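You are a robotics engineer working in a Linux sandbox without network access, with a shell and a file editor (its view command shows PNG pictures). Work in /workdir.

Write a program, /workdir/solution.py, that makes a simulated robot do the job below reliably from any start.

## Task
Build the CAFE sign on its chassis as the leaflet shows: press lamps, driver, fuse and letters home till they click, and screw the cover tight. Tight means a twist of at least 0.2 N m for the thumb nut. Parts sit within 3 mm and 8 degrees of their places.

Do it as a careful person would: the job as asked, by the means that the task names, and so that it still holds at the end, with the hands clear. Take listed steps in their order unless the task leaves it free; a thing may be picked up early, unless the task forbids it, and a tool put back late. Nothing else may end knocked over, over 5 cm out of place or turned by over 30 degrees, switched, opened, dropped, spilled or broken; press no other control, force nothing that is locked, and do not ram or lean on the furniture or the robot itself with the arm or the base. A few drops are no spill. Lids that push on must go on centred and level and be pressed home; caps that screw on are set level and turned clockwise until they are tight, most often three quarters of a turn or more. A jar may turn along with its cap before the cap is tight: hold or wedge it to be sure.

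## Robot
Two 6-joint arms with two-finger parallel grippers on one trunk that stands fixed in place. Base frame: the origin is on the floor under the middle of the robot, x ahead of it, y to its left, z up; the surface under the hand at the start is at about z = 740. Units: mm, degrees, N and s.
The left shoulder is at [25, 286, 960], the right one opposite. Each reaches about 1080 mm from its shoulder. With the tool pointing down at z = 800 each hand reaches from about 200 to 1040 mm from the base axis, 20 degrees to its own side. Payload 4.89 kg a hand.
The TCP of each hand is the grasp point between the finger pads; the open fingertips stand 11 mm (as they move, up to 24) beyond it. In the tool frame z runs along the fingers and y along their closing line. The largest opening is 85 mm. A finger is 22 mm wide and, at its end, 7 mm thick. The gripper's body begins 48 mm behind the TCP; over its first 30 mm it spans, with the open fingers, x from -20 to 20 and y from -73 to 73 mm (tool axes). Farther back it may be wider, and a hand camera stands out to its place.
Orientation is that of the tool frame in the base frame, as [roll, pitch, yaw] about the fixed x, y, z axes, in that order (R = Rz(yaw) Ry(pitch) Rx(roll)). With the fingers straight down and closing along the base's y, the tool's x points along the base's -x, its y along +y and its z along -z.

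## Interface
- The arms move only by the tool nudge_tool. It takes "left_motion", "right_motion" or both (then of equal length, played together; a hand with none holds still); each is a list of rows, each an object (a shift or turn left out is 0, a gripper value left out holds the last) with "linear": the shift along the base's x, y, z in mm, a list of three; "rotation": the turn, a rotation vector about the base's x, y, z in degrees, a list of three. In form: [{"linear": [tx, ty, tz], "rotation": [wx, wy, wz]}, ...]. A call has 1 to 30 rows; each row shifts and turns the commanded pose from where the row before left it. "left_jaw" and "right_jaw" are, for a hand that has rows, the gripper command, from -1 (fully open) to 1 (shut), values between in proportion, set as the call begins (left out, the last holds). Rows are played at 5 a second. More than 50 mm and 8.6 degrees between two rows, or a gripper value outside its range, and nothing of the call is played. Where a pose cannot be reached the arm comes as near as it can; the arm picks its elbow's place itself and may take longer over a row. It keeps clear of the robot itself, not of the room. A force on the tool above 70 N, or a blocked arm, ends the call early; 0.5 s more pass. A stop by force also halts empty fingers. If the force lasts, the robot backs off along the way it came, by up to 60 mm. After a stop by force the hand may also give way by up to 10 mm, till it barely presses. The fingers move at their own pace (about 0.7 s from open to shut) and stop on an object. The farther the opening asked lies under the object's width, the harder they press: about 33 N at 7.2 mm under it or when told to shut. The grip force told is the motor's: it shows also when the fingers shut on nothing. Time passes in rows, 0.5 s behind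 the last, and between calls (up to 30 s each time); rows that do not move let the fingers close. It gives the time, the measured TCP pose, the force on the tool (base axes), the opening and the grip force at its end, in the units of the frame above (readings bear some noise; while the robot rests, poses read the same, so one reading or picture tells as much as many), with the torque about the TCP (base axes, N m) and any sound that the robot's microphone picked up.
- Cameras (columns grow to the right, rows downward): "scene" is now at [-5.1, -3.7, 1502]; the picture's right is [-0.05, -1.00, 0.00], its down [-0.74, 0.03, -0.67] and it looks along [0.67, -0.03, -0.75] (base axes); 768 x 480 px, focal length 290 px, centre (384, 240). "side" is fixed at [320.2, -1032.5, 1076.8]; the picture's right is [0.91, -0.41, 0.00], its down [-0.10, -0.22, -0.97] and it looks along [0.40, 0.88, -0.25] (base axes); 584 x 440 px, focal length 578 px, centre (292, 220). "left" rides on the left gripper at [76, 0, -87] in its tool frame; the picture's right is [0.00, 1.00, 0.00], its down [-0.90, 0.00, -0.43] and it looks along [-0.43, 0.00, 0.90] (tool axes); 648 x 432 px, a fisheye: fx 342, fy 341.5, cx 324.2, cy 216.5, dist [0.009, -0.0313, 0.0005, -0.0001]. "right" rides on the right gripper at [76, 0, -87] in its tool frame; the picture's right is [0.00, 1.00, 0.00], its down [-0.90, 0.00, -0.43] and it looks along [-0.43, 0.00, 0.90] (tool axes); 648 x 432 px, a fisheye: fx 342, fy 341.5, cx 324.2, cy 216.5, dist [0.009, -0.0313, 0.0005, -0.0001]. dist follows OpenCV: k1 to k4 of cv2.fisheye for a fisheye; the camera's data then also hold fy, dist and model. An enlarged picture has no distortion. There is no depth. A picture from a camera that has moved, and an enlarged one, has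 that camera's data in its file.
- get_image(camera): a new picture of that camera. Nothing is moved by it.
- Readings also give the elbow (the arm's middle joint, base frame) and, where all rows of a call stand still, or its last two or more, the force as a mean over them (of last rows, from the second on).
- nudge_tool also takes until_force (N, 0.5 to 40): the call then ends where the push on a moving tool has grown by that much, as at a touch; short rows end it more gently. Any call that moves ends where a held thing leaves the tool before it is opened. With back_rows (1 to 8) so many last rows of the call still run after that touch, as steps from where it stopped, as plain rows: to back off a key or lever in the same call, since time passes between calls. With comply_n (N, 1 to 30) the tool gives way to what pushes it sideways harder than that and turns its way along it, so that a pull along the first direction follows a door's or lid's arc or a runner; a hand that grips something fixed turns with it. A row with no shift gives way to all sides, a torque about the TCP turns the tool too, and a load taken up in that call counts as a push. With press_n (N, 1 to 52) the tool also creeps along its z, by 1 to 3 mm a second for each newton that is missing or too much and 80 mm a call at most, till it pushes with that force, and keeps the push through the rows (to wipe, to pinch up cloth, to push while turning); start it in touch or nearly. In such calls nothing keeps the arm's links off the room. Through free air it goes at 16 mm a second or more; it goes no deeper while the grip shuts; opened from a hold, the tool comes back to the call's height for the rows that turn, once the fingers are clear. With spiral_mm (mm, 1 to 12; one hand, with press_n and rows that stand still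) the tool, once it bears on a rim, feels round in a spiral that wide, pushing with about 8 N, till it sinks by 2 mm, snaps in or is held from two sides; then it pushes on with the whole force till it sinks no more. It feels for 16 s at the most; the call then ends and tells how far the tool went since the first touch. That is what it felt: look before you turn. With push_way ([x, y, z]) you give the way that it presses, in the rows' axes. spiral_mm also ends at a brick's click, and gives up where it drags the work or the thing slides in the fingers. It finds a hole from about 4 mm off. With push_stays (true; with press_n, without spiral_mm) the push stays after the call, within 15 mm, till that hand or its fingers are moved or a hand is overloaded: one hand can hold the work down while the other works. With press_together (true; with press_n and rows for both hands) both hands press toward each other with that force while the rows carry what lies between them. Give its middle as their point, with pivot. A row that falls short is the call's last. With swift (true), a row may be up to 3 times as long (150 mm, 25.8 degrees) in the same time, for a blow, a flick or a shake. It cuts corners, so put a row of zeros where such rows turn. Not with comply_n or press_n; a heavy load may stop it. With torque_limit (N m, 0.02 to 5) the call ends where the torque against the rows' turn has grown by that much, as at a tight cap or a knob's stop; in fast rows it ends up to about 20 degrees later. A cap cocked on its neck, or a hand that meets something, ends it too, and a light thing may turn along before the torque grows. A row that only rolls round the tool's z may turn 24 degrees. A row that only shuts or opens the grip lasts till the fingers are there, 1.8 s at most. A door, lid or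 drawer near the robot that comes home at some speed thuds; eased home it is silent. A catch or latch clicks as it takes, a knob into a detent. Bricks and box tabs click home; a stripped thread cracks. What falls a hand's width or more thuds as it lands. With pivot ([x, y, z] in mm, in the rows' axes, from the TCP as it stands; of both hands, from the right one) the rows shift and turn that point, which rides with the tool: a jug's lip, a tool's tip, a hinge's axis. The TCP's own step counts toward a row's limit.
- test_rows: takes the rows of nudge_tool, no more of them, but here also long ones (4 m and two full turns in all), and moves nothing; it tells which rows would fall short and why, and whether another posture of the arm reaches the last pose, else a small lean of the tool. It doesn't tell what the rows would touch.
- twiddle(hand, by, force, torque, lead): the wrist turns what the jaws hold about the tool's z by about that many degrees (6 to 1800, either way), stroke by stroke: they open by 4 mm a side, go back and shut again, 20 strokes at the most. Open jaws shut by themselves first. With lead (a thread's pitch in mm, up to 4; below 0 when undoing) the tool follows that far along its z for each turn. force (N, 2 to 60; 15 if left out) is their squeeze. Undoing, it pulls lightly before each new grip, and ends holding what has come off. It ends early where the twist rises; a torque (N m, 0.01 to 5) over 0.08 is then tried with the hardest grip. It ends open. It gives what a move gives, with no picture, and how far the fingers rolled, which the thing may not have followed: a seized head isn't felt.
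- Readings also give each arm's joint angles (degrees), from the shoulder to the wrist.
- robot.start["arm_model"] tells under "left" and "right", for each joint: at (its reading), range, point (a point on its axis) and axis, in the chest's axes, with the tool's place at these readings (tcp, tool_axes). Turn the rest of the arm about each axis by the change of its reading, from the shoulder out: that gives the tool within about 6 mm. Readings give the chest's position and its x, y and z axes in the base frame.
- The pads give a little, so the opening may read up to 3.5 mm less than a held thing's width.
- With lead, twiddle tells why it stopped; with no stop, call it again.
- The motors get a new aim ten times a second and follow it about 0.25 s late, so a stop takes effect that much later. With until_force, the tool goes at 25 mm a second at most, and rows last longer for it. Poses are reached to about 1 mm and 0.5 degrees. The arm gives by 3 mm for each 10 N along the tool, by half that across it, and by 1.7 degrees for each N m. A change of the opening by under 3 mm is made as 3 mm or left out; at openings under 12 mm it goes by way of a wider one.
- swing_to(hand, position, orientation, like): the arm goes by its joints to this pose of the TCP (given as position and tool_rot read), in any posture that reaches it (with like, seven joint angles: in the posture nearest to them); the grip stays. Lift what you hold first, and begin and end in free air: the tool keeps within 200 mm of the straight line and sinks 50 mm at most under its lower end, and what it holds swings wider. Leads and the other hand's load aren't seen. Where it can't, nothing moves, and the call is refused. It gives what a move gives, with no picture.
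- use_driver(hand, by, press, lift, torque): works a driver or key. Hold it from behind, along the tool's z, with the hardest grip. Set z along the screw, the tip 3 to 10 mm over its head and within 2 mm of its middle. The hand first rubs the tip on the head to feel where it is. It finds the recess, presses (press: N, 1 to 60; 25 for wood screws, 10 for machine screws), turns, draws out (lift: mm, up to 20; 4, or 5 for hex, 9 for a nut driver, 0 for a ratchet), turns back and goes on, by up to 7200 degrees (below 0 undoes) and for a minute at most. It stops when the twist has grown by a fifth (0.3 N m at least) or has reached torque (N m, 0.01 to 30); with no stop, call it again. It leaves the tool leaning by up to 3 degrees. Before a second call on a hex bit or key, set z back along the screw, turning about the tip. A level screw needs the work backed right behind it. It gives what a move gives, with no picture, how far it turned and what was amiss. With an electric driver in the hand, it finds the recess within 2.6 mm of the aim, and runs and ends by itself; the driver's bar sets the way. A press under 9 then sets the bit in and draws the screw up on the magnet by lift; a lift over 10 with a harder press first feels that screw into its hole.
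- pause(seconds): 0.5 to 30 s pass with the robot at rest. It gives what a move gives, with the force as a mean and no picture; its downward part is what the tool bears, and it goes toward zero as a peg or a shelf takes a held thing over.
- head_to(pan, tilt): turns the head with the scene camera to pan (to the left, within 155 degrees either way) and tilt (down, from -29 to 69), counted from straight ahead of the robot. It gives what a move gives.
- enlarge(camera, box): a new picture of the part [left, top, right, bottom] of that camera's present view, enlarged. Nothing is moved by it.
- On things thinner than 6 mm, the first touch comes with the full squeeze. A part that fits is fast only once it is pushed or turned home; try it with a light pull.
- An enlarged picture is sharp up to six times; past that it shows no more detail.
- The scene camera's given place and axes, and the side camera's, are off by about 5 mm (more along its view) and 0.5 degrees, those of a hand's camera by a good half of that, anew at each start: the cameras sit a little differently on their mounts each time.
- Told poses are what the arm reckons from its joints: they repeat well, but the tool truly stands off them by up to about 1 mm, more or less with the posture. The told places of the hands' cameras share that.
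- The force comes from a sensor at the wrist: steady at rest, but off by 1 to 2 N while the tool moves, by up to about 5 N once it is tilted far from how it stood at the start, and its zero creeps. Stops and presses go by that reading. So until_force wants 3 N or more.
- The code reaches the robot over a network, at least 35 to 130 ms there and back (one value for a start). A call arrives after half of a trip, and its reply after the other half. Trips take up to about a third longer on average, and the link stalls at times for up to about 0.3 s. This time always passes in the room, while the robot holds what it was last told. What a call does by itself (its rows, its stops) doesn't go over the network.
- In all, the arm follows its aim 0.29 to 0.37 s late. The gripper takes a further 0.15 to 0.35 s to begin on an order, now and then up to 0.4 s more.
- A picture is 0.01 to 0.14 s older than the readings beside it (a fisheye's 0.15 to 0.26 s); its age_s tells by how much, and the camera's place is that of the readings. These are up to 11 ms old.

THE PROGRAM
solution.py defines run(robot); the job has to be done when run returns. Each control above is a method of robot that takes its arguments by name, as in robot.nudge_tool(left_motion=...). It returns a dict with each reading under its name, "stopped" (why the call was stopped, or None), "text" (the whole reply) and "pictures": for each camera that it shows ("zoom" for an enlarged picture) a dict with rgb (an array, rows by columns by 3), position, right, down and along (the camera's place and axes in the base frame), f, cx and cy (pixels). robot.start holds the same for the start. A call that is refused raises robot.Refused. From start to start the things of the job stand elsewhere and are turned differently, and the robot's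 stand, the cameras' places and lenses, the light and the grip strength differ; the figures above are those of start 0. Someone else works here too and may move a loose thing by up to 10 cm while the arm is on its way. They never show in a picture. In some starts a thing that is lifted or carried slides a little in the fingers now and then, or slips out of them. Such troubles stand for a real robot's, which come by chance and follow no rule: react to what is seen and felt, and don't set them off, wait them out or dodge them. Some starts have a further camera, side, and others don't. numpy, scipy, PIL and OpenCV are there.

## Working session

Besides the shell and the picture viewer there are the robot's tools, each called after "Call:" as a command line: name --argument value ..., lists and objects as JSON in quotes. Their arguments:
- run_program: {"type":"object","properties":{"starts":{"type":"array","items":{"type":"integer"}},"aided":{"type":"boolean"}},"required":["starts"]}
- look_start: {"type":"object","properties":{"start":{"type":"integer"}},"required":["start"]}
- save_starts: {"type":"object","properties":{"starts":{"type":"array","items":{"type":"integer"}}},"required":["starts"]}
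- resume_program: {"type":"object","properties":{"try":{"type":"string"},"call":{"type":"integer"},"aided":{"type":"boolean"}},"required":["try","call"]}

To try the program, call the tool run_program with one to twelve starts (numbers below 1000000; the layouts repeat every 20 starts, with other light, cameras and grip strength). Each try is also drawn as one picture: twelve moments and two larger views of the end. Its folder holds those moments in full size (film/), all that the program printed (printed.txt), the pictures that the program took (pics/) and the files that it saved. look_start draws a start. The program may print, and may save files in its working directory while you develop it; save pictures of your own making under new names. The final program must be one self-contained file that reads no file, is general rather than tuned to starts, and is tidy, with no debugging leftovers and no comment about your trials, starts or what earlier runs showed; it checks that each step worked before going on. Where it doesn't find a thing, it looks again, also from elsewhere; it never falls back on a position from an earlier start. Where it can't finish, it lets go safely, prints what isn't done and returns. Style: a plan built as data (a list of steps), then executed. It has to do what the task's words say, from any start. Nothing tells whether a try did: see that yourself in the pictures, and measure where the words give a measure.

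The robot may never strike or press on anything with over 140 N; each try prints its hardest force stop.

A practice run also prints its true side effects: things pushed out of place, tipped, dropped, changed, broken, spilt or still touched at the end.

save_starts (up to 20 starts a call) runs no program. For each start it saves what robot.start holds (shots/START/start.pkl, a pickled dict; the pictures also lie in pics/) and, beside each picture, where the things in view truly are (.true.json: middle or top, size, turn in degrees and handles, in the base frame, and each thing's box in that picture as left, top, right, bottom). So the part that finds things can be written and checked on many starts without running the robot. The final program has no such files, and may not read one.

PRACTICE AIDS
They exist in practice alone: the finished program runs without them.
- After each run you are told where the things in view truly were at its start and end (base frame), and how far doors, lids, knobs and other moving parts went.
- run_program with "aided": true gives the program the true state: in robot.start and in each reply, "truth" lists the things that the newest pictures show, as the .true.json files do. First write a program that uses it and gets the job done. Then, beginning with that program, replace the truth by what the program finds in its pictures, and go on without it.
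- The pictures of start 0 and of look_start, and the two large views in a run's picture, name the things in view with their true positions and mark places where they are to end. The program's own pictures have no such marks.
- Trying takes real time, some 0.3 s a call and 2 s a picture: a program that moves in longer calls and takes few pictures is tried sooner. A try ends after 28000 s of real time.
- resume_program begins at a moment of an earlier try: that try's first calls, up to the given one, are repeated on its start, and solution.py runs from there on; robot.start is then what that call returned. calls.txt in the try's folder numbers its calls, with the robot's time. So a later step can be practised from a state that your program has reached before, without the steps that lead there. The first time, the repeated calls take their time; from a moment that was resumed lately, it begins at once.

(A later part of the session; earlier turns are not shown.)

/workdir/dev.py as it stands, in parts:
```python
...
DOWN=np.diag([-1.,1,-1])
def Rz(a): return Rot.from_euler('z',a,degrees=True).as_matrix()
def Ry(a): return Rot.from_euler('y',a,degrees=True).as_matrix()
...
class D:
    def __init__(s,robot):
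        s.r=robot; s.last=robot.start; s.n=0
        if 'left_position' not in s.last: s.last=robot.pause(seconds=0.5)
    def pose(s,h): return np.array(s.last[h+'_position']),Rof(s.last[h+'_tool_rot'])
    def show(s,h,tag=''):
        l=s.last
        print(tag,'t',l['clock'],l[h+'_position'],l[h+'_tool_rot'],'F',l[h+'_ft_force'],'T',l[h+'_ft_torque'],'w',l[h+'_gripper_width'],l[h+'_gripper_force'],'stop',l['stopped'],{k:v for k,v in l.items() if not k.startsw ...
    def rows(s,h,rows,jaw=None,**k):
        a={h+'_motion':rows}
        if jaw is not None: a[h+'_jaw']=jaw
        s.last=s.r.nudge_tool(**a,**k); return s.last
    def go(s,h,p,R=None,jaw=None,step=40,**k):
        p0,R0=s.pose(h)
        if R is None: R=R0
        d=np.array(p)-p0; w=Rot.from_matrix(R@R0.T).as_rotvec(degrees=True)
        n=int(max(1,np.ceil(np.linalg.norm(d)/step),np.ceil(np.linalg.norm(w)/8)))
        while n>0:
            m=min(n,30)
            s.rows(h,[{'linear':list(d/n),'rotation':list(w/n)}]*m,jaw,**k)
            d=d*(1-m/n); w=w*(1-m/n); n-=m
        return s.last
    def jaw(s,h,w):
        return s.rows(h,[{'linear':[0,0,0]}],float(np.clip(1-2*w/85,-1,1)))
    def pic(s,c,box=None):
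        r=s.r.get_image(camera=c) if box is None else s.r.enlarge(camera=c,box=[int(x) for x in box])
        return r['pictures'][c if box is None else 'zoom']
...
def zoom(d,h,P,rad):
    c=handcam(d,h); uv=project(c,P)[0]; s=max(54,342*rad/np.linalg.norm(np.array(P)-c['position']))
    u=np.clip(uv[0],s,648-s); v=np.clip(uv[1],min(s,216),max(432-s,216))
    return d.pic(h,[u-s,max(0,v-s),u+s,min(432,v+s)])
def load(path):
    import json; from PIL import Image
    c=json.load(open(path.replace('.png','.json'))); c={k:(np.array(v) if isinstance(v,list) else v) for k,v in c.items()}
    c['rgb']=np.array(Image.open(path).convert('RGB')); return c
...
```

View /workdir/v/a.png

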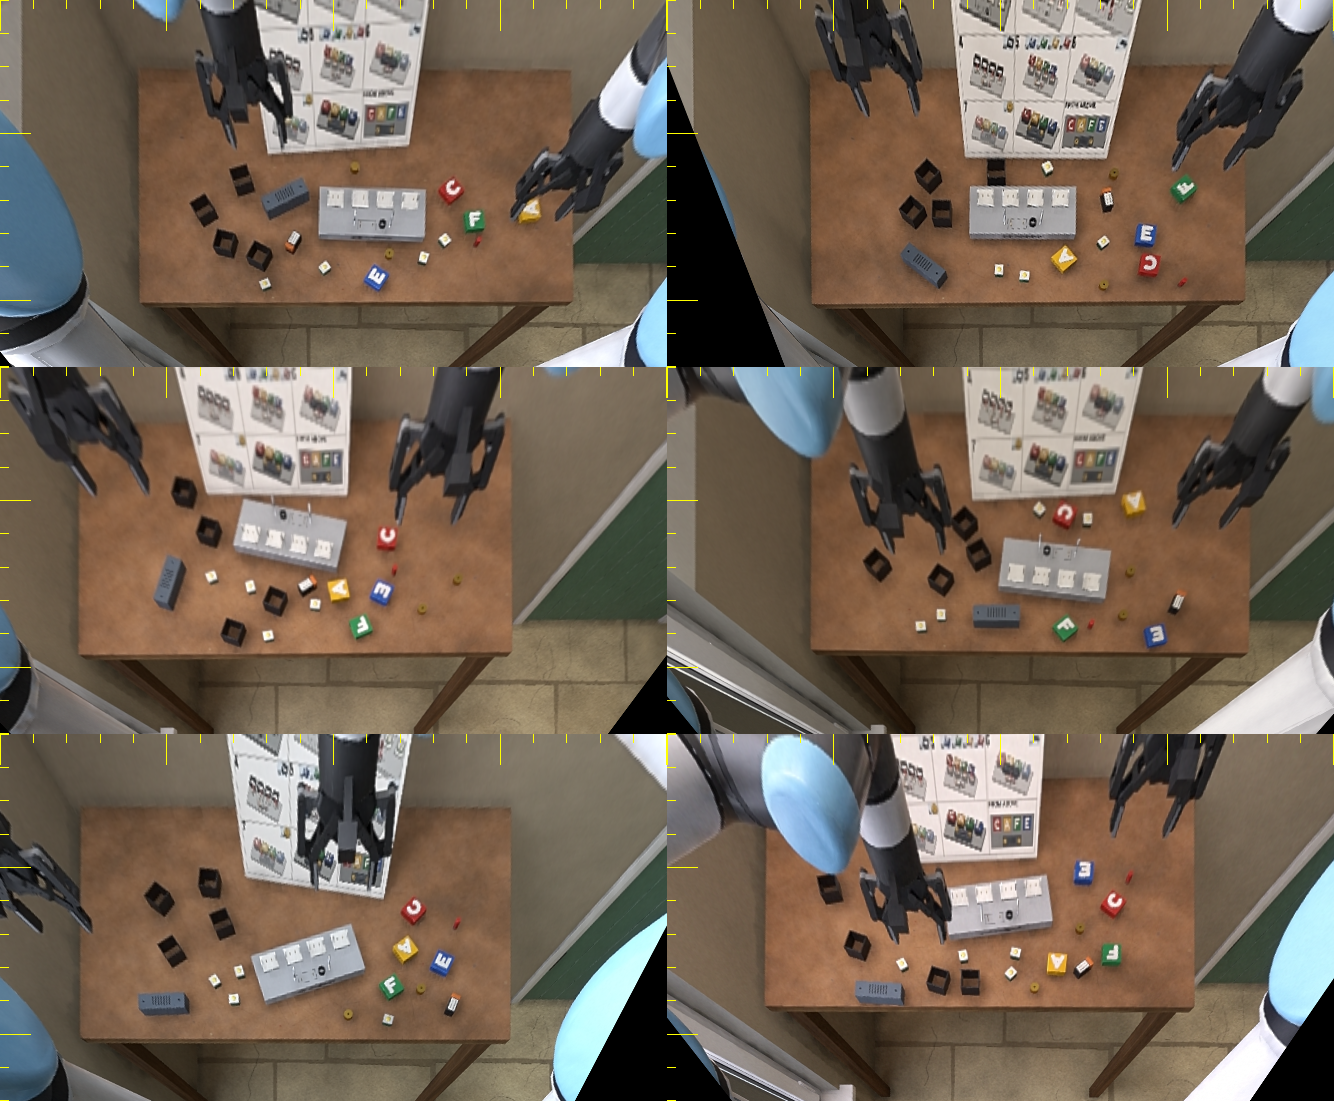

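Call:
run_program --starts '[0]' --aided true

```text
start 0: the program ran to its end; ended at 87 s after 41 calls; force stops 0; side effects: none; picture: runs/006_start0/film.png
truly, at the start (base frame, mm): sign chassis middle [744.0, -122.0, 772.0], turned -92.0 degrees; driver cover middle [788.0, 132.0, 754.0], turned -64.0 degrees; letter collar middle [657.0, 307.0, 754.0], turned -15.0 degrees; letter collar middle [754.0, 369.0, 754.0], turned -148.0 degrees; letter collar middle [619.0, 208.0, 754.0], turned -118.0 degrees; letter collar middle [843.0, 258.0, 754.0], turned 18.0 degrees; lamp module middle [589.0, 18.0, 748.0], turned 128.0 degrees; letter face middle [814.0, -357.0, 750.0], turned -50.0 degrees; lamp module middle [618.0, -274.0, 748.0], turned 163.0 degrees; letter face middle [754.0, -588.0, 750.0], turned 8.0 degrees; lamp module middle [541.0, 194.0, 748.0], turned 112.0 degrees; letter face middle [724.0, -424.0, 750.0], turned -84.0 degrees; lamp module middle [671.0, -338.0, 748.0], turned 38.0 degrees; letter face middle [557.0, -134.0, 750.0], turned -34.0 degrees; lamp driver middle [664.0, 109.0, 749.0], turned -31.0 degrees; fuse cartridge middle [662.0, -433.0, 751.0], turned 66.0 degrees
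truly, at the end (base frame, mm): sign chassis middle [744.0, -122.0, 772.0], turned -92.0 degrees; driver cover middle [788.0, 132.0, 754.0], turned -64.0 degrees; letter collar middle [657.0, 307.0, 754.0], turned -15.0 degrees; letter collar middle [754.0, 369.0, 754.0], turned -148.0 degrees; letter collar middle [619.0, 208.0, 754.0], turned -118.0 degrees; letter collar middle [843.0, 258.0, 754.0], turned 18.0 degrees; lamp module middle [776.0, -87.0, 775.0], turned -91.0 degrees; letter face middle [814.0, -357.0, 750.0], turned -50.0 degrees; lamp module middle [771.0, -230.0, 776.0], turned -92.0 degrees; letter face middle [754.0, -588.0, 750.0], turned 8.0 degrees; lamp module middle [541.0, 194.0, 748.0], turned 112.0 degrees; letter face middle [724.0, -424.0, 750.0], turned -84.0 degrees; lamp module middle [619.0, -358.0, 748.0], turned 43.0 degrees; letter face middle [557.0, -134.0, 750.0], turned -34.0 degrees; lamp driver middle [664.0, 109.0, 749.0], turned -31.0 degrees; fuse cartridge middle [662.0, -433.0, 751.0], turned 66.0 degrees
01] w 0.0 23.6 stop None {'the right tool went since the first touch': [-2.2, 1.2, 0.0]}
rce: 0.0
left_joint angles: [-5.7, -20.9, 0.0, 125.0, 104.1, 90.0, -5.6]
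left_elbow: [-90.0, 398.1, 1357.0]
right_position: [771.4, -158.3, 797.7]
right_tool_rot: [180.0, 0.2, -91.7]
right_ft_force: [0.9, -0.8, 9.1]
right_mean force: [0.5, -0.73, 8.18]
right_ft_torque: [-0.35, 0.05, 0.01]
right_gripper_width: 0.0
right_gripper_force: 23.6
right_joint angles: [10.0, 47.5, 0.0, 74.5, 122.0, 89.8, -78.4]
right_elbow: [366.9, -359.1, 1247.0]
right joints allow a turn about the tool's z of: [250.0, -90.0]
the right tool went since the first touch: [-2.2, 1.2, 0.0]
chest position: [-0.3, 0.3, 959.9]
chest axes: [[1.0, 0.0, 0.0002], [0.0, 1.0, 0.0], [-0.0002, 0.0, 1.0]]
head pan, tilt: [-2.7, 48.2]
 t 59.0 [771.3, -158.4, 797.7] [180.0, 0.1, -91.7] F [0.4, 1.0, 0.0] T [-0.13, 0.06, 0.0] w 39.9 0.0 stop None {}
grip t 68.3 [590.0, 18.0, 767.3] [-179.8, -0.2, 128.0] F [0.3, 0.7, 0.4] T [-0.09, 0.06, 0.01] w 24.1 32.7 stop None {}
 t 76.1 [772.8, -85.7, 804.0] [-180.0, -0.4, -91.8] F [-0.7, 0.6, -0.2] T [-0.09, -0.1, 0.0] w 24.1 32.6 stop None {}
[773.24406322 -86.2717182    0.        ]
spiral t 83.7 [775.6, -87.2, 794.0] [-179.9, -0.3, -91.7] F [0.9, 0.8, 4.1] T [-0.13, 0.17, 0.06] w 24.1 33.2 stop stopped in row 2 (right hand): it sank and bears again, or is held from two sides; the commanded pose is now the measured one {'the right tool went since the first touch': [2.7, -1.6, -7.2], 'heard': 'snap'}
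.0]
right_tool_rot: [-179.9, -0.3, -91.7]
right_ft_force: [0.9, 0.8, 4.1]
right_mean force: [-1.2, -0.06, 8.87]
right_ft_torque: [-0.13, 0.17, 0.06]
right_gripper_width: 24.1
right_gripper_force: 33.2
right_joint angles: [15.2, 51.8, 0.0, 66.7, 118.5, 90.3, -73.0]
right_elbow: [379.9, -324.7, 1223.1]
right joints allow a turn about the tool's z of: [240.0, -100.0]
the right tool went since the first touch: [2.7, -1.6, -7.2]
chest position: [-0.3, 0.3, 959.9]
chest axes: [[1.0, 0.0, 0.0002], [0.0, 1.0, 0.0], [-0.0002, 0.0, 1.0]]
head pan, tilt: [-2.7, 48.2]
heard: snap
stopped in row 2 (right hand): it sank and bears again, or is held from two sides; the commanded pose is now the measured one
 t 86.1 [775.6, -87.2, 794.0] [180.0, -0.3, -91.7] F [0.4, 0.7, -0.2] T [-0.1, 0.06, 0.01] w 39.6 0.1 stop None {}
[([744.0, -122.0, 772.0], -92.0, 0), ([776.0, -87.0, 775.0], -91.0, 0), ([771.0, -230.0, 776.0], -92.0, 4), ([541.0, 194.0, 748.0], 112.0, 0), ([619.0, -358.0, 748.0], 43.0, 0)]
```

```bash
cd /workdir; grep -v '^left_\|^right_\|^chest\|^head\|joints allow' runs/006_start0/printed.txt | cut -c1-700
```

```text
 t 2.3 [400.0, 319.0, 1019.1] [-179.8, 0.2, 180.0] F [0.6, -0.3, 0.9] T [0.04, 0.08, 0.0] w 85.1 0.1 stop None {}
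grip t 7.9 [618.0, -273.5, 767.0] [180.0, 0.1, 163.0] F [0.1, 1.2, 1.1] T [-0.13, 0.03, 0.0] w 24.1 32.9 stop None {}
 t 14.8 [771.1, -229.9, 804.2] [-179.8, -0.3, -91.5] F [-0.2, 0.6, 0.4] T [-0.08, -0.01, 0.02] w 24.1 32.9 stop None {}
[ 770.895848   -230.26646076    0.        ]
spiral t 24.7 [770.6, -228.5, 795.8] [180.0, -1.0, -91.8] F [0.2, 0.4, 4.1] T [0.04, 0.23, -0.02] w 24.1 33.5 stop stopped in row 2 (right hand): it sank and bears again, or is held from two sides; the commanded pose is now the measured one {'the right tool went since the first touch': [-0.9, 0.6, -4.9], 'heard': 'snap'}

the right tool went since the first touch: [-0.9, 0.6, -4.9]
heard: snap
stopped in row 2 (right hand): it sank and bears again, or is held from two sides; the commanded pose is now the measured one
 t 26.1 [770.7, -228.4, 794.4] [-180.0, -1.5, -91.8] F [-0.3, 0.9, 0.1] T [-0.14, -0.03, 0.0] w 39.6 0.1 stop None {}
grip t 33.4 [671.4, -338.1, 767.0] [-179.8, -0.2, -142.0] F [0.3, 0.4, 0.0] T [-0.05, 0.04, 0.0] w 0.0 23.2 stop None {}
 t 39.0 [773.5, -159.5, 804.3] [179.8, 0.4, -91.7] F [-0.1, 0.9, -0.2] T [-0.12, -0.02, -0.01] w 0.0 23.4 stop None {}
[ 773.02421539 -159.79859537    0.        ]
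spiral t 56.9 [771.4, -158.3, 797.7] [180.0, 0.2, -91.7] F [0.9, -0.8, 9.1] T [-0.35, 0.05, 0.01] w 0.0 23.6 stop None {'the right tool went since the first touch': [-2.2, 1.2, 0.0]}
rce: 0.0
the right tool went since the first touch: [-2.2, 1.2, 0.0]
 t 59.0 [771.3, -158.4, 797.7] [180.0, 0.1, -91.7] F [0.4, 1.0, 0.0] T [-0.13, 0.06, 0.0] w 39.9 0.0 stop None {}
grip t 68.3 [590.0, 18.0, 767.3] [-179.8, -0.2, 128.0] F [0.3, 0.7, 0.4] T [-0.09, 0.06, 0.01] w 24.1 32.7 stop None {}
 t 76.1 [772.8, -85.7, 804.0] [-180.0, -0.4, -91.8] F [-0.7, 0.6, -0.2] T [-0.09, -0.1, 0.0] w 24.1 32.6 stop None {}
[773.24406322 -86.2717182    0.        ]
spiral t 83.7 [775.6, -87.2, 794.0] [-179.9, -0.3, -91.7] F [0.9, 0.8, 4.1] T [-0.13, 0.17, 0.06] w 24.1 33.2 stop stopped in row 2 (right hand): it sank and bears again, or is held from two sides; the commanded pose is now the measured one {'the right tool went since the first touch': [2.7, -1.6, -7.2], 'heard': 'snap'}
.0]
the right tool went since the first touch: [2.7, -1.6, -7.2]
heard: snap
stopped in row 2 (right hand): it sank and bears again, or is held from two sides; the commanded pose is now the measured one
 t 86.1 [775.6, -87.2, 794.0] [180.0, -0.3, -91.7] F [0.4, 0.7, -0.2] T [-0.1, 0.06, 0.01] w 39.6 0.1 stop None {}
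[([744.0, -122.0, 772.0], -92.0, 0), ([776.0, -87.0, 775.0], -91.0, 0), ([771.0, -230.0, 776.0], -92.0, 4), ([541.0, 194.0, 748.0], 112.0, 0), ([619.0, -358.0, 748.0], 43.0, 0)]
```

```bash
cd /workdir; cat > solution.py <<'E'
import sys,time; sys.path.insert(0,'/workdir')
from dev import *
def run(robot):
    d=D(robot); t0=time.time()
    d.go('left',[400,320,1020],DOWN); print('go',time.time()-t0,d.last['clock']); t0=time.time()
    d.last=robot.pause(seconds=10); print('pause',time.time()-t0,d.last['clock']); t0=time.time()
    d.go('right',[600,-200,900],Rz(90)@DOWN); print('go',time.time()-t0,d.last['clock']); t0=time.time()
    d.go('right',[600,-400,1000],DOWN); print('go',time.time()-t0,d.last['clock']); t0=time.time()
    for k in range(3): d.pic('right')
    print('pic',time.time()-t0); t0=time.time()
    for k in range(3): d.pic('right',[200,100,400,300])
    print('zoom',time.time()-t0); t0=time.time()
    for k in range(3): d.pic('scene',[200,100,400,300])
    print('zoom',time.time()-t0, time.strftime('%X'))
E
```

```text
(no output)
```

Call:
run_program --starts '[0,1,2,3,4,5]' --aided true

```text
start 0: the program ran to its end; ended at 21 s after 13 calls; force stops 0; side effects: none; picture: runs/007_start0/film.png
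truly, at the start (base frame, mm): sign chassis middle [744.0, -122.0, 772.0], turned -92.0 degrees; driver cover middle [788.0, 132.0, 754.0], turned -64.0 degrees; letter collar middle [657.0, 307.0, 754.0], turned -15.0 degrees; letter collar middle [754.0, 369.0, 754.0], turned -148.0 degrees; letter collar middle [619.0, 208.0, 754.0], turned -118.0 degrees; letter collar middle [843.0, 258.0, 754.0], turned 18.0 degrees; lamp module middle [589.0, 18.0, 748.0], turned 128.0 degrees; letter face middle [814.0, -357.0, 750.0], turned -50.0 degrees; lamp module middle [618.0, -274.0, 748.0], turned 163.0 degrees; letter face middle [754.0, -588.0, 750.0], turned 8.0 degrees; lamp module middle [541.0, 194.0, 748.0], turned 112.0 degrees; letter face middle [724.0, -424.0, 750.0], turned -84.0 degrees; lamp module middle [671.0, -338.0, 748.0], turned 38.0 degrees; letter face middle [557.0, -134.0, 750.0], turned -34.0 degrees; lamp driver middle [664.0, 109.0, 749.0], turned -31.0 degrees; fuse cartridge middle [662.0, -433.0, 751.0], turned 66.0 degrees
truly, at the end (base frame, mm): sign chassis middle [744.0, -122.0, 772.0], turned -92.0 degrees; driver cover middle [788.0, 132.0, 754.0], turned -64.0 degrees; letter collar middle [657.0, 307.0, 754.0], turned -15.0 degrees; letter collar middle [754.0, 369.0, 754.0], turned -148.0 degrees; letter collar middle [619.0, 208.0, 754.0], turned -118.0 degrees; letter collar middle [843.0, 258.0, 754.0], turned 18.0 degrees; lamp module middle [589.0, 18.0, 748.0], turned 128.0 degrees; letter face middle [814.0, -357.0, 750.0], turned -50.0 degrees; lamp module middle [618.0, -274.0, 748.0], turned 163.0 degrees; letter face middle [754.0, -588.0, 750.0], turned 8.0 degrees; lamp module middle [541.0, 194.0, 748.0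], turned 112.0 degrees; letter face middle [724.0, -424.0, 750.0], turned -84.0 degrees; lamp module middle [671.0, -338.0, 748.0], turned 38.0 degrees; letter face middle [557.0, -134.0, 750.0], turned -34.0 degrees; lamp driver middle [664.0, 109.0, 749.0], turned -31.0 degrees; fuse cartridge middle [662.0, -433.0, 751.0], turned 66.0 degrees
go 1.5392649173736572 2.5
pause 4.3056480884552 13.2
go 2.9105188846588135 16.4
go 1.7951478958129883 19.5
pic 9.459529161453247
zoom 9.146499395370483
zoom 4.286214590072632 11:06:49

start 1: the program ran to its end; ended at 20 s after 13 calls; force stops 0; side effects: none; picture: runs/007_start1/film.png
truly, at the start (base frame, mm): sign chassis middle [824.0, -50.0, 772.0], turned 116.0 degrees; driver cover middle [675.0, 303.0, 754.0], turned 110.0 degrees; letter collar middle [771.0, 258.0, 754.0], turned -74.0 degrees; letter collar middle [921.0, 170.0, 754.0], turned -157.0 degrees; letter collar middle [767.0, 424.0, 754.0], turned -107.0 degrees; letter collar middle [904.0, 284.0, 754.0], turned -142.0 degrees; lamp module middle [766.0, 181.0, 748.0], turned 72.0 degrees; letter face middle [890.0, -415.0, 750.0], turned -114.0 degrees; lamp module middle [584.0, 47.0, 748.0], turned -75.0 degrees; letter face middle [663.0, -462.0, 750.0], turned 128.0 degrees; lamp module middle [650.0, -87.0, 748.0], turned 88.0 degrees; letter face middle [611.0, -195.0, 750.0], turned -42.0 degrees; lamp module middle [590.0, -125.0, 748.0], turned 6.0 degrees; letter face middle [778.0, -296.0, 750.0], turned 21.0 degrees; lamp driver middle [676.0, -356.0, 749.0], turned -107.0 degrees; fuse cartridge middle [597.0, -364.0, 751.0], turned 25.0 degrees
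truly, at the end (base frame, mm): sign chassis middle [824.0, -50.0, 772.0], turned 116.0 degrees; driver cover middle [675.0, 303.0, 754.0], turned 110.0 degrees; letter collar middle [771.0, 258.0, 754.0], turned -74.0 degrees; letter collar middle [921.0, 170.0, 754.0], turned -157.0 degrees; letter collar middle [767.0, 424.0, 754.0], turned -107.0 degrees; letter collar middle [904.0, 284.0, 754.0], turned -142.0 degrees; lamp module middle [766.0, 181.0, 748.0], turned 72.0 degrees; letter face middle [890.0, -415.0, 750.0], turned -114.0 degrees; lamp module middle [584.0, 47.0, 748.0], turned -75.0 degrees; letter face middle [663.0, -462.0, 750.0], turned 128.0 degrees; lamp module middle [650.0, -87.0, 748.0], turned 88.0 degrees; letter face middle [611.0, -195.0, 750.0], turned -42.0 degrees; lamp module middle [590.0, -125.0, 748.0], turned 6.0 degrees; letter face middle [778.0, -296.0, 750.0], turned 21.0 degrees; lamp driver middle [676.0, -356.0, 749.0], turned -107.0 degrees; fuse cartridge middle [597.0, -364.0, 751.0], turned 25.0 degrees
go 1.5909266471862793 2.1
pause 4.12450098991394 12.7
go 2.399501323699951 15.8
go 1.6977789402008057 19.0
pic 8.72766637802124
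zoom 8.113640785217285
zoom 4.8714821338653564 11:06:45

start 2: the program ran to its end; ended at 20 s after 13 calls; force stops 0; side effects: none; picture: runs/007_start2/film.png
truly, at the start (base frame, mm): sign chassis middle [788.0, -105.0, 772.0], turned -90.0 degrees; driver cover middle [825.0, 221.0, 754.0], turned -87.0 degrees; letter collar middle [748.0, 193.0, 754.0], turned -174.0 degrees; letter collar middle [928.0, 129.0, 754.0], turned 22.0 degrees; letter collar middle [1028.0, 192.0, 754.0], turned 6.0 degrees; letter collar middle [638.0, 288.0, 754.0], turned 19.0 degrees; lamp module middle [678.0, 144.0, 748.0], turned 73.0 degrees; letter face middle [927.0, -114.0, 750.0], turned -130.0 degrees; lamp module middle [617.0, -39.0, 748.0], turned -26.0 degrees; letter face middle [969.0, -377.0, 750.0], turned 180.0 degrees; lamp module middle [680.0, 67.0, 748.0], turned 105.0 degrees; letter face middle [734.0, -381.0, 750.0], turned -15.0 degrees; lamp module middle [657.0, -347.0, 748.0], turned 11.0 degrees; letter face middle [849.0, -379.0, 750.0], turned 111.0 degrees; lamp driver middle [631.0, -113.0, 749.0], turned -28.0 degrees; fuse cartridge middle [666.0, -35.0, 751.0], turned -112.0 degrees
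truly, at the end (base frame, mm): sign chassis middle [788.0, -105.0, 772.0], turned -90.0 degrees; driver cover middle [825.0, 221.0, 754.0], turned -87.0 degrees; letter collar middle [748.0, 193.0, 754.0], turned -174.0 degrees; letter collar middle [928.0, 129.0, 754.0], turned 22.0 degrees; letter collar middle [1028.0, 192.0, 754.0], turned 6.0 degrees; letter collar middle [638.0, 288.0, 754.0], turned 19.0 degrees; lamp module middle [678.0, 144.0, 748.0], turned 73.0 degrees; letter face middle [927.0, -114.0, 750.0], turned -130.0 degrees; lamp module middle [617.0, -39.0, 748.0], turned -26.0 degrees; letter face middle [969.0, -377.0, 750.0], turned 180.0 degrees; lamp module middle [680.0, 67.0, 748.0], turned 105.0 degrees; letter face middle [734.0, -381.0, 750.0], turned -15.0 degrees; lamp module middle [657.0, -347.0, 748.0], turned 11.0 degrees; letter face middle [849.0, -379.0, 750.0], turned 111.0 degrees; lamp driver middle [631.0, -113.0, 749.0], turned -28.0 degrees; fuse cartridge middle [666.0, -35.0, 751.0], turned -112.0 degrees
go 1.3036198616027832 2.1
pause 4.326783657073975 12.8
go 2.2566027641296387 15.9
go 1.4236376285552979 19.0
pic 7.380813121795654
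zoom 6.564586877822876
zoom 3.733160972595215 11:07:16

start 3: the program ran to its end; ended at 20 s after 13 calls; force stops 0; side effects: none; picture: runs/007_start3/film.png
truly, at the start (base frame, mm): sign chassis middle [816.0, 1.0, 772.0], turned -84.0 degrees; driver cover middle [641.0, 285.0, 754.0], turned -32.0 degrees; letter collar middle [982.0, 198.0, 754.0], turned -146.0 degrees; letter collar middle [790.0, 403.0, 754.0], turned 44.0 degrees; letter collar middle [763.0, 211.0, 754.0], turned -92.0 degrees; letter collar middle [850.0, 255.0, 754.0], turned 52.0 degrees; lamp module middle [664.0, 3.0, 748.0], turned 163.0 degrees; letter face middle [829.0, -248.0, 750.0], turned -138.0 degrees; lamp module middle [691.0, 133.0, 748.0], turned 94.0 degrees; letter face middle [665.0, -140.0, 750.0], turned 180.0 degrees; lamp module middle [622.0, 377.0, 748.0], turned -61.0 degrees; letter face middle [595.0, -259.0, 750.0], turned 1.0 degrees; lamp module middle [654.0, 199.0, 748.0], turned -156.0 degrees; letter face middle [769.0, -357.0, 750.0], turned -73.0 degrees; lamp driver middle [564.0, 120.0, 749.0], turned 41.0 degrees; fuse cartridge middle [769.0, -467.0, 751.0], turned -177.0 degrees
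truly, at the end (base frame, mm): sign chassis middle [816.0, 1.0, 772.0], turned -84.0 degrees; driver cover middle [641.0, 285.0, 754.0], turned -32.0 degrees; letter collar middle [982.0, 198.0, 754.0], turned -146.0 degrees; letter collar middle [790.0, 403.0, 754.0], turned 44.0 degrees; letter collar middle [763.0, 211.0, 754.0], turned -92.0 degrees; letter collar middle [850.0, 255.0, 754.0], turned 52.0 degrees; lamp module middle [664.0, 3.0, 748.0], turned 163.0 degrees; letter face middle [829.0, -248.0, 750.0], turned -138.0 degrees; lamp module middle [691.0, 133.0, 748.0], turned 94.0 degrees; letter face middle [665.0, -140.0, 750.0], turned 180.0 degrees; lamp module middle [622.0, 377.0, 748.0], turned -61.0 degrees; letter face middle [595.0, -259.0, 750.0], turned 1.0 degrees; lamp module middle [654.0, 199.0, 748.0], turned -156.0 degrees; letter face middle [769.0, -357.0, 750.0], turned -73.0 degrees; lamp driver middle [564.0, 120.0, 749.0], turned 41.0 degrees; fuse cartridge middle [769.0, -467.0, 751.0], turned -177.0 degrees
go 1.2059154510498047 1.8
pause 6.424691438674927 12.3
go 2.4202730655670166 15.4
go 1.5105211734771729 18.5
pic 8.21134352684021
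zoom 7.116489410400391
zoom 5.160457611083984 11:06:44

start 4: the program ran to its end; ended at 21 s after 13 calls; force stops 0; side effects: none; picture: runs/007_start4/film.png
truly, at the start (base frame, mm): sign chassis middle [777.0, 89.0, 772.0], turned -81.0 degrees; driver cover middle [605.0, 487.0, 754.0], turned 83.0 degrees; letter collar middle [691.0, 446.0, 754.0], turned 13.0 degrees; letter collar middle [631.0, 227.0, 754.0], turned 75.0 degrees; letter collar middle [895.0, 463.0, 754.0], turned -73.0 degrees; letter collar middle [808.0, 378.0, 754.0], turned 14.0 degrees; lamp module middle [677.0, 560.0, 748.0], turned 112.0 degrees; letter face middle [847.0, -211.0, 750.0], turned -23.0 degrees; lamp module middle [574.0, 85.0, 748.0], turned 96.0 degrees; letter face middle [728.0, -177.0, 750.0], turned -26.0 degrees; lamp module middle [538.0, 394.0, 748.0], turned -112.0 degrees; letter face middle [824.0, -336.0, 750.0], turned 174.0 degrees; lamp module middle [618.0, 28.0, 748.0], turned -86.0 degrees; letter face middle [607.0, -267.0, 750.0], turned -46.0 degrees; lamp driver middle [660.0, 298.0, 749.0], turned -24.0 degrees; fuse cartridge middle [637.0, -18.0, 751.0], turned 140.0 degrees
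truly, at the end (base frame, mm): sign chassis middle [777.0, 89.0, 772.0], turned -81.0 degrees; driver cover middle [605.0, 487.0, 754.0], turned 83.0 degrees; letter collar middle [691.0, 446.0, 754.0], turned 13.0 degrees; letter collar middle [631.0, 227.0, 754.0], turned 75.0 degrees; letter collar middle [895.0, 463.0, 754.0], turned -73.0 degrees; letter collar middle [808.0, 378.0, 754.0], turned 14.0 degrees; lamp module middle [677.0, 560.0, 748.0], turned 112.0 degrees; letter face middle [847.0, -211.0, 750.0], turned -23.0 degrees; lamp module middle [574.0, 85.0, 748.0], turned 96.0 degrees; letter face middle [728.0, -177.0, 750.0], turned -26.0 degrees; lamp module middle [538.0, 394.0, 748.0], turned -112.0 degrees; letter face middle [824.0, -336.0, 750.0], turned 174.0 degrees; lamp module middle [618.0, 28.0, 748.0], turned -86.0 degrees; letter face middle [607.0, -267.0, 750.0], turned -46.0 degrees; lamp driver middle [660.0, 298.0, 749.0], turned -24.0 degrees; fuse cartridge middle [637.0, -18.0, 751.0], turned 140.0 degrees
go 1.2007622718811035 2.4
pause 4.218358516693115 13.0
go 2.644670248031616 16.2
go 1.5838613510131836 19.3
pic 8.67717432975769
zoom 8.739995956420898
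zoom 4.529356241226196 11:06:49

start 5: the program ran to its end; ended at 20 s after 13 calls; force stops 0; side effects: none; picture: runs/007_start5/film.png
truly, at the start (base frame, mm): sign chassis middle [745.0, 0.0, 772.0], turned -90.0 degrees; driver cover middle [952.0, 319.0, 754.0], turned -94.0 degrees; letter collar middle [651.0, 324.0, 754.0], turned -103.0 degrees; letter collar middle [748.0, 403.0, 754.0], turned -21.0 degrees; letter collar middle [680.0, 213.0, 754.0], turned -55.0 degrees; letter collar middle [563.0, 200.0, 754.0], turned 174.0 degrees; lamp module middle [642.0, -150.0, 748.0], turned 49.0 degrees; letter face middle [870.0, -132.0, 750.0], turned -36.0 degrees; lamp module middle [867.0, -61.0, 748.0], turned 103.0 degrees; letter face middle [614.0, 92.0, 750.0], turned 91.0 degrees; lamp module middle [597.0, -72.0, 748.0], turned -150.0 degrees; letter face middle [710.0, -298.0, 750.0], turned 8.0 degrees; lamp module middle [635.0, -11.0, 748.0], turned -120.0 degrees; letter face middle [1001.0, -308.0, 750.0], turned -145.0 degrees; lamp driver middle [783.0, -306.0, 749.0], turned -87.0 degrees; fuse cartridge middle [540.0, -146.0, 751.0], turned -92.0 degrees
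truly, at the end (base frame, mm): sign chassis middle [745.0, 0.0, 772.0], turned -90.0 degrees; driver cover middle [952.0, 319.0, 754.0], turned -94.0 degrees; letter collar middle [651.0, 324.0, 754.0], turned -103.0 degrees; letter collar middle [748.0, 403.0, 754.0], turned -21.0 degrees; letter collar middle [680.0, 213.0, 754.0], turned -55.0 degrees; letter collar middle [563.0, 200.0, 754.0], turned 174.0 degrees; lamp module middle [642.0, -150.0, 748.0], turned 49.0 degrees; letter face middle [870.0, -132.0, 750.0], turned -36.0 degrees; lamp module middle [867.0, -61.0, 748.0], turned 103.0 degrees; letter face middle [614.0, 92.0, 750.0], turned 91.0 degrees; lamp module middle [597.0, -72.0, 748.0], turned -150.0 degrees; letter face middle [710.0, -298.0, 750.0], turned 8.0 degrees; lamp module middle [635.0, -11.0, 748.0], turned -120.0 degrees; letter face middle [1001.0, -308.0, 750.0], turned -145.0 degrees; lamp driver middle [783.0, -306.0, 749.0], turned -87.0 degrees; fuse cartridge middle [540.0, -146.0, 751.0], turned -92.0 degrees
go 1.6477088928222656 2.4
pause 4.381676435470581 13.1
go 2.27583646774292 16.2
go 1.5947151184082031 19.4
pic 7.814149856567383
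zoom 7.086848258972168
zoom 4.007756948471069 11:07:18
```

```bash
cd /workdir
python3 - <<'E'
from dev import *
import cv2
c=load('runs/003_start0/pics/005_zoom.png')
for uv in ((224,89.5),(427.5,616)):
    r=c['along']+c['right']*(uv[0]-c['cx'])/c['f']+c['down']*(uv[1]-c['cy'])/c['f']; print(c['position']+r*(754-c['position'][2])/r[2])
c=load('runs/004_start0/pics/056_zoom.png'); uv=((953-776)/.6,(587-388)/.6)
r=c['along']+c['right']*(uv[0]-c['cx'])/c['f']+c['down']*(uv[1]-c['cy'])/c['f']; print(c['position']+r*(754-c['position'][2])/r[2])
E
python3 - <<'E'
import re
s=open('/workdir/dev.py').read()
s=s.replace("""        if 'left_position' not in s.last: s.last=robot.pause(seconds=0.5)
""","""        if 'left_position' not in s.last: s.last=robot.pause(seconds=0.5)
        s.cmd={h:s.pose(h) for h in ('left','right')}
""").replace("""        s.last=s.r.nudge_tool(**a,**k); return s.last
""","""        s.last=s.r.nudge_tool(**a,**k)
        if s.last['stopped'] or k: s.cmd[h]=s.pose(h)
        else:
            p,R=s.cmd[h]
            for r in rows: p=p+r.get('linear',np.zeros(3)); R=Rot.from_rotvec(r.get('rotation',np.zeros(3)),degrees=True).as_matrix()@R
            s.cmd[h]=(p,R)
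        return s.last
""").replace("p0,R0=s.pose(h)","p0,R0=s.cmd[h]")
s+='''
def expid():
    import os
    for k in range(100):
        try: os.mkdir(f'/workdir/lock/{k}'); return k
        except FileExistsError: pass
def truth(d,h,name,near):
    T=[t for t in d.r.get_image(camera=h)['truth'] if name in t['name']]
    return min(T,key=lambda t:np.linalg.norm(np.array(t['centre'][:2])-near[:2]))
def tip(w): return 10.5+np.sqrt(57.5**2-(37-(85.4-w)/2)**2)-44
def pick(d,h,name,xy,dyaw,w,ztip,yaw=None):
    R=d.cmd[h][1]
    d.go(h,[xy[0],xy[1],860],None if yaw is None else Rz(yaw)@DOWN,jaw=max(-1,1-2*(w+20)/85))
    if yaw is None:
        t=truth(d,h,name,np.array(xy)); xy=t['centre']; R=Rz(t['yaw']+dyaw)@DOWN
        d.go(h,[xy[0],xy[1],860],R)
    d.go(h,[xy[0],xy[1],740+ztip+tip(w)]); d.jaw(h,0); d.show(h,'grip '+name)
    d.go(h,[xy[0],xy[1],860]); zoom(d,h,d.cmd[h][0]-[0,0,18],max(35,w*.8))
'''
open('/workdir/dev.py','w').write(s)
E
cat > solution.py <<'E'
import sys,time; sys.path.insert(0,'/workdir')
from dev import *
C=np.array([744.17,-121.41,0]); Rc=Rz(-91.73)
Z=[{'linear':[0,0,0]}]
def place(d,h,u,v,yaw,zhover,w,press=25,sp=4,release=True):
    P=C+Rc@[u,v,0]; R=Rz(-91.73+yaw)@DOWN
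    d.go(h,P+[0,0,865],R); d.go(h,P+[0,0,zhover]); d.show(h,'hover'); print(P); zoom(d,h,P+[0,0,zhover-22],max(35,w*.8))
    d.rows(h,Z*2,press_n=press,spiral_mm=sp); d.show(h,'spiral')
    d.rows(h,Z*5,press_n=press); d.show(h,'press')
    zoom(d,h,P+[0,0,zhover-28],max(35,w*.8))
    if release: d.jaw(h,w+12); d.show(h); d.go(h,P+[0,0,870],R); zoom(d,h,P+[0,0,780],max(35,w*.8))
def run(robot):
    d=D(robot); e=expid(); print('EXP',e)
    d.go('left',[400,320,1020],DOWN)
    if e==0:
        pick(d,'left','driver',[664,109],0,26,4); place(d,'left',-16+1,-42+1,0,802,26)
        d.go('left',[400,320,1020],DOWN)
        pick(d,'right','fuse',[662,-433],-66-90,14,11); place(d,'right',29+1,-42-1,0,809,14)
    if e==1:
        pick(d,'right','lamp m',[618,-274],180,24,4); place(d,'right',-108,30,0,804,24)
        d.go('right',[400,-320,1020],DOWN)
        pick(d,'left','collar',[619,208],90,54,14); place(d,'left',-108+1,30+1.5,0,806,54,press=12)
        d.go('left',[400,320,1020],DOWN)
        pick(d,'right','face',[814,-357],0,54,9); place(d,'right',-108+1.5,30-1.5,0,824,54)
    if e==2:
        pick(d,'left','cover',[788,132],0,44,14); place(d,'left',0+1,-42+1,0,843,44,press=12)
        d.go('left',[400,320,1020],DOWN)
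        h='right'
        pick(d,h,'nut',[628,-168.6],0,24,3,yaw=0); place(d,h,52,-42+1,90,836,24,press=8,release=False)
        for k in range(3):
            d.last=robot.twiddle(hand=h,by=1080,force=15,torque=0.3,lead=1.0); d.cmd[h]=d.pose(h); d.show(h,'twiddle'); zoom(d,h,d.cmd[h][0]-[0,0,20],35)
    if e==3:
        h='right'
        # undersides
        for name,xy,dy,w,z in (('face',[814,-357],0,54,9),('fuse',[662,-433],-66,14,11)):
            pick(d,h,name,xy,dy,w,z); p0,R0=d.cmd[h]
            d.go(h,[560,-250,1150],Rz(90)@Ry(-100)@DOWN); d.show(h)
            d.go('left',[560,-40,1150],Rz(-90)@Ry(-80)@DOWN); zoom(d,'left',[560,-225,1155],50)
            d.go('left',[500,200,1150]); d.go(h,p0,R0); d.go(h,[p0[0],p0[1],740.5+z+tip(w)]); d.jaw(h,w+20); d.go(h,p0)
        d.go('left',[400,320,1020],DOWN)
        P=C+Rc@[29,-42,0]
        d.go(h,P+[0,0,860],Rz(-91.73)@DOWN,jaw=1-2*34/85); d.go(h,P+[0,0,763.5+24]); d.jaw(h,0); d.show(h,'ring')
        for k in range(4): d.rows(h,[{'linear':[-3,0,0]}]*3); d.show(h,'pull')
        d.jaw(h,34); d.go(h,d.cmd[h][0]+[0,0,80])
E
rm -rf lock; mkdir -m 777 lock
```

```text
[ 628.59698932 -171.2125639   754.        ]
[884.05597307 -71.42603282 754.        ]
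[ 628.41559475 -170.80231616  754.        ]
```

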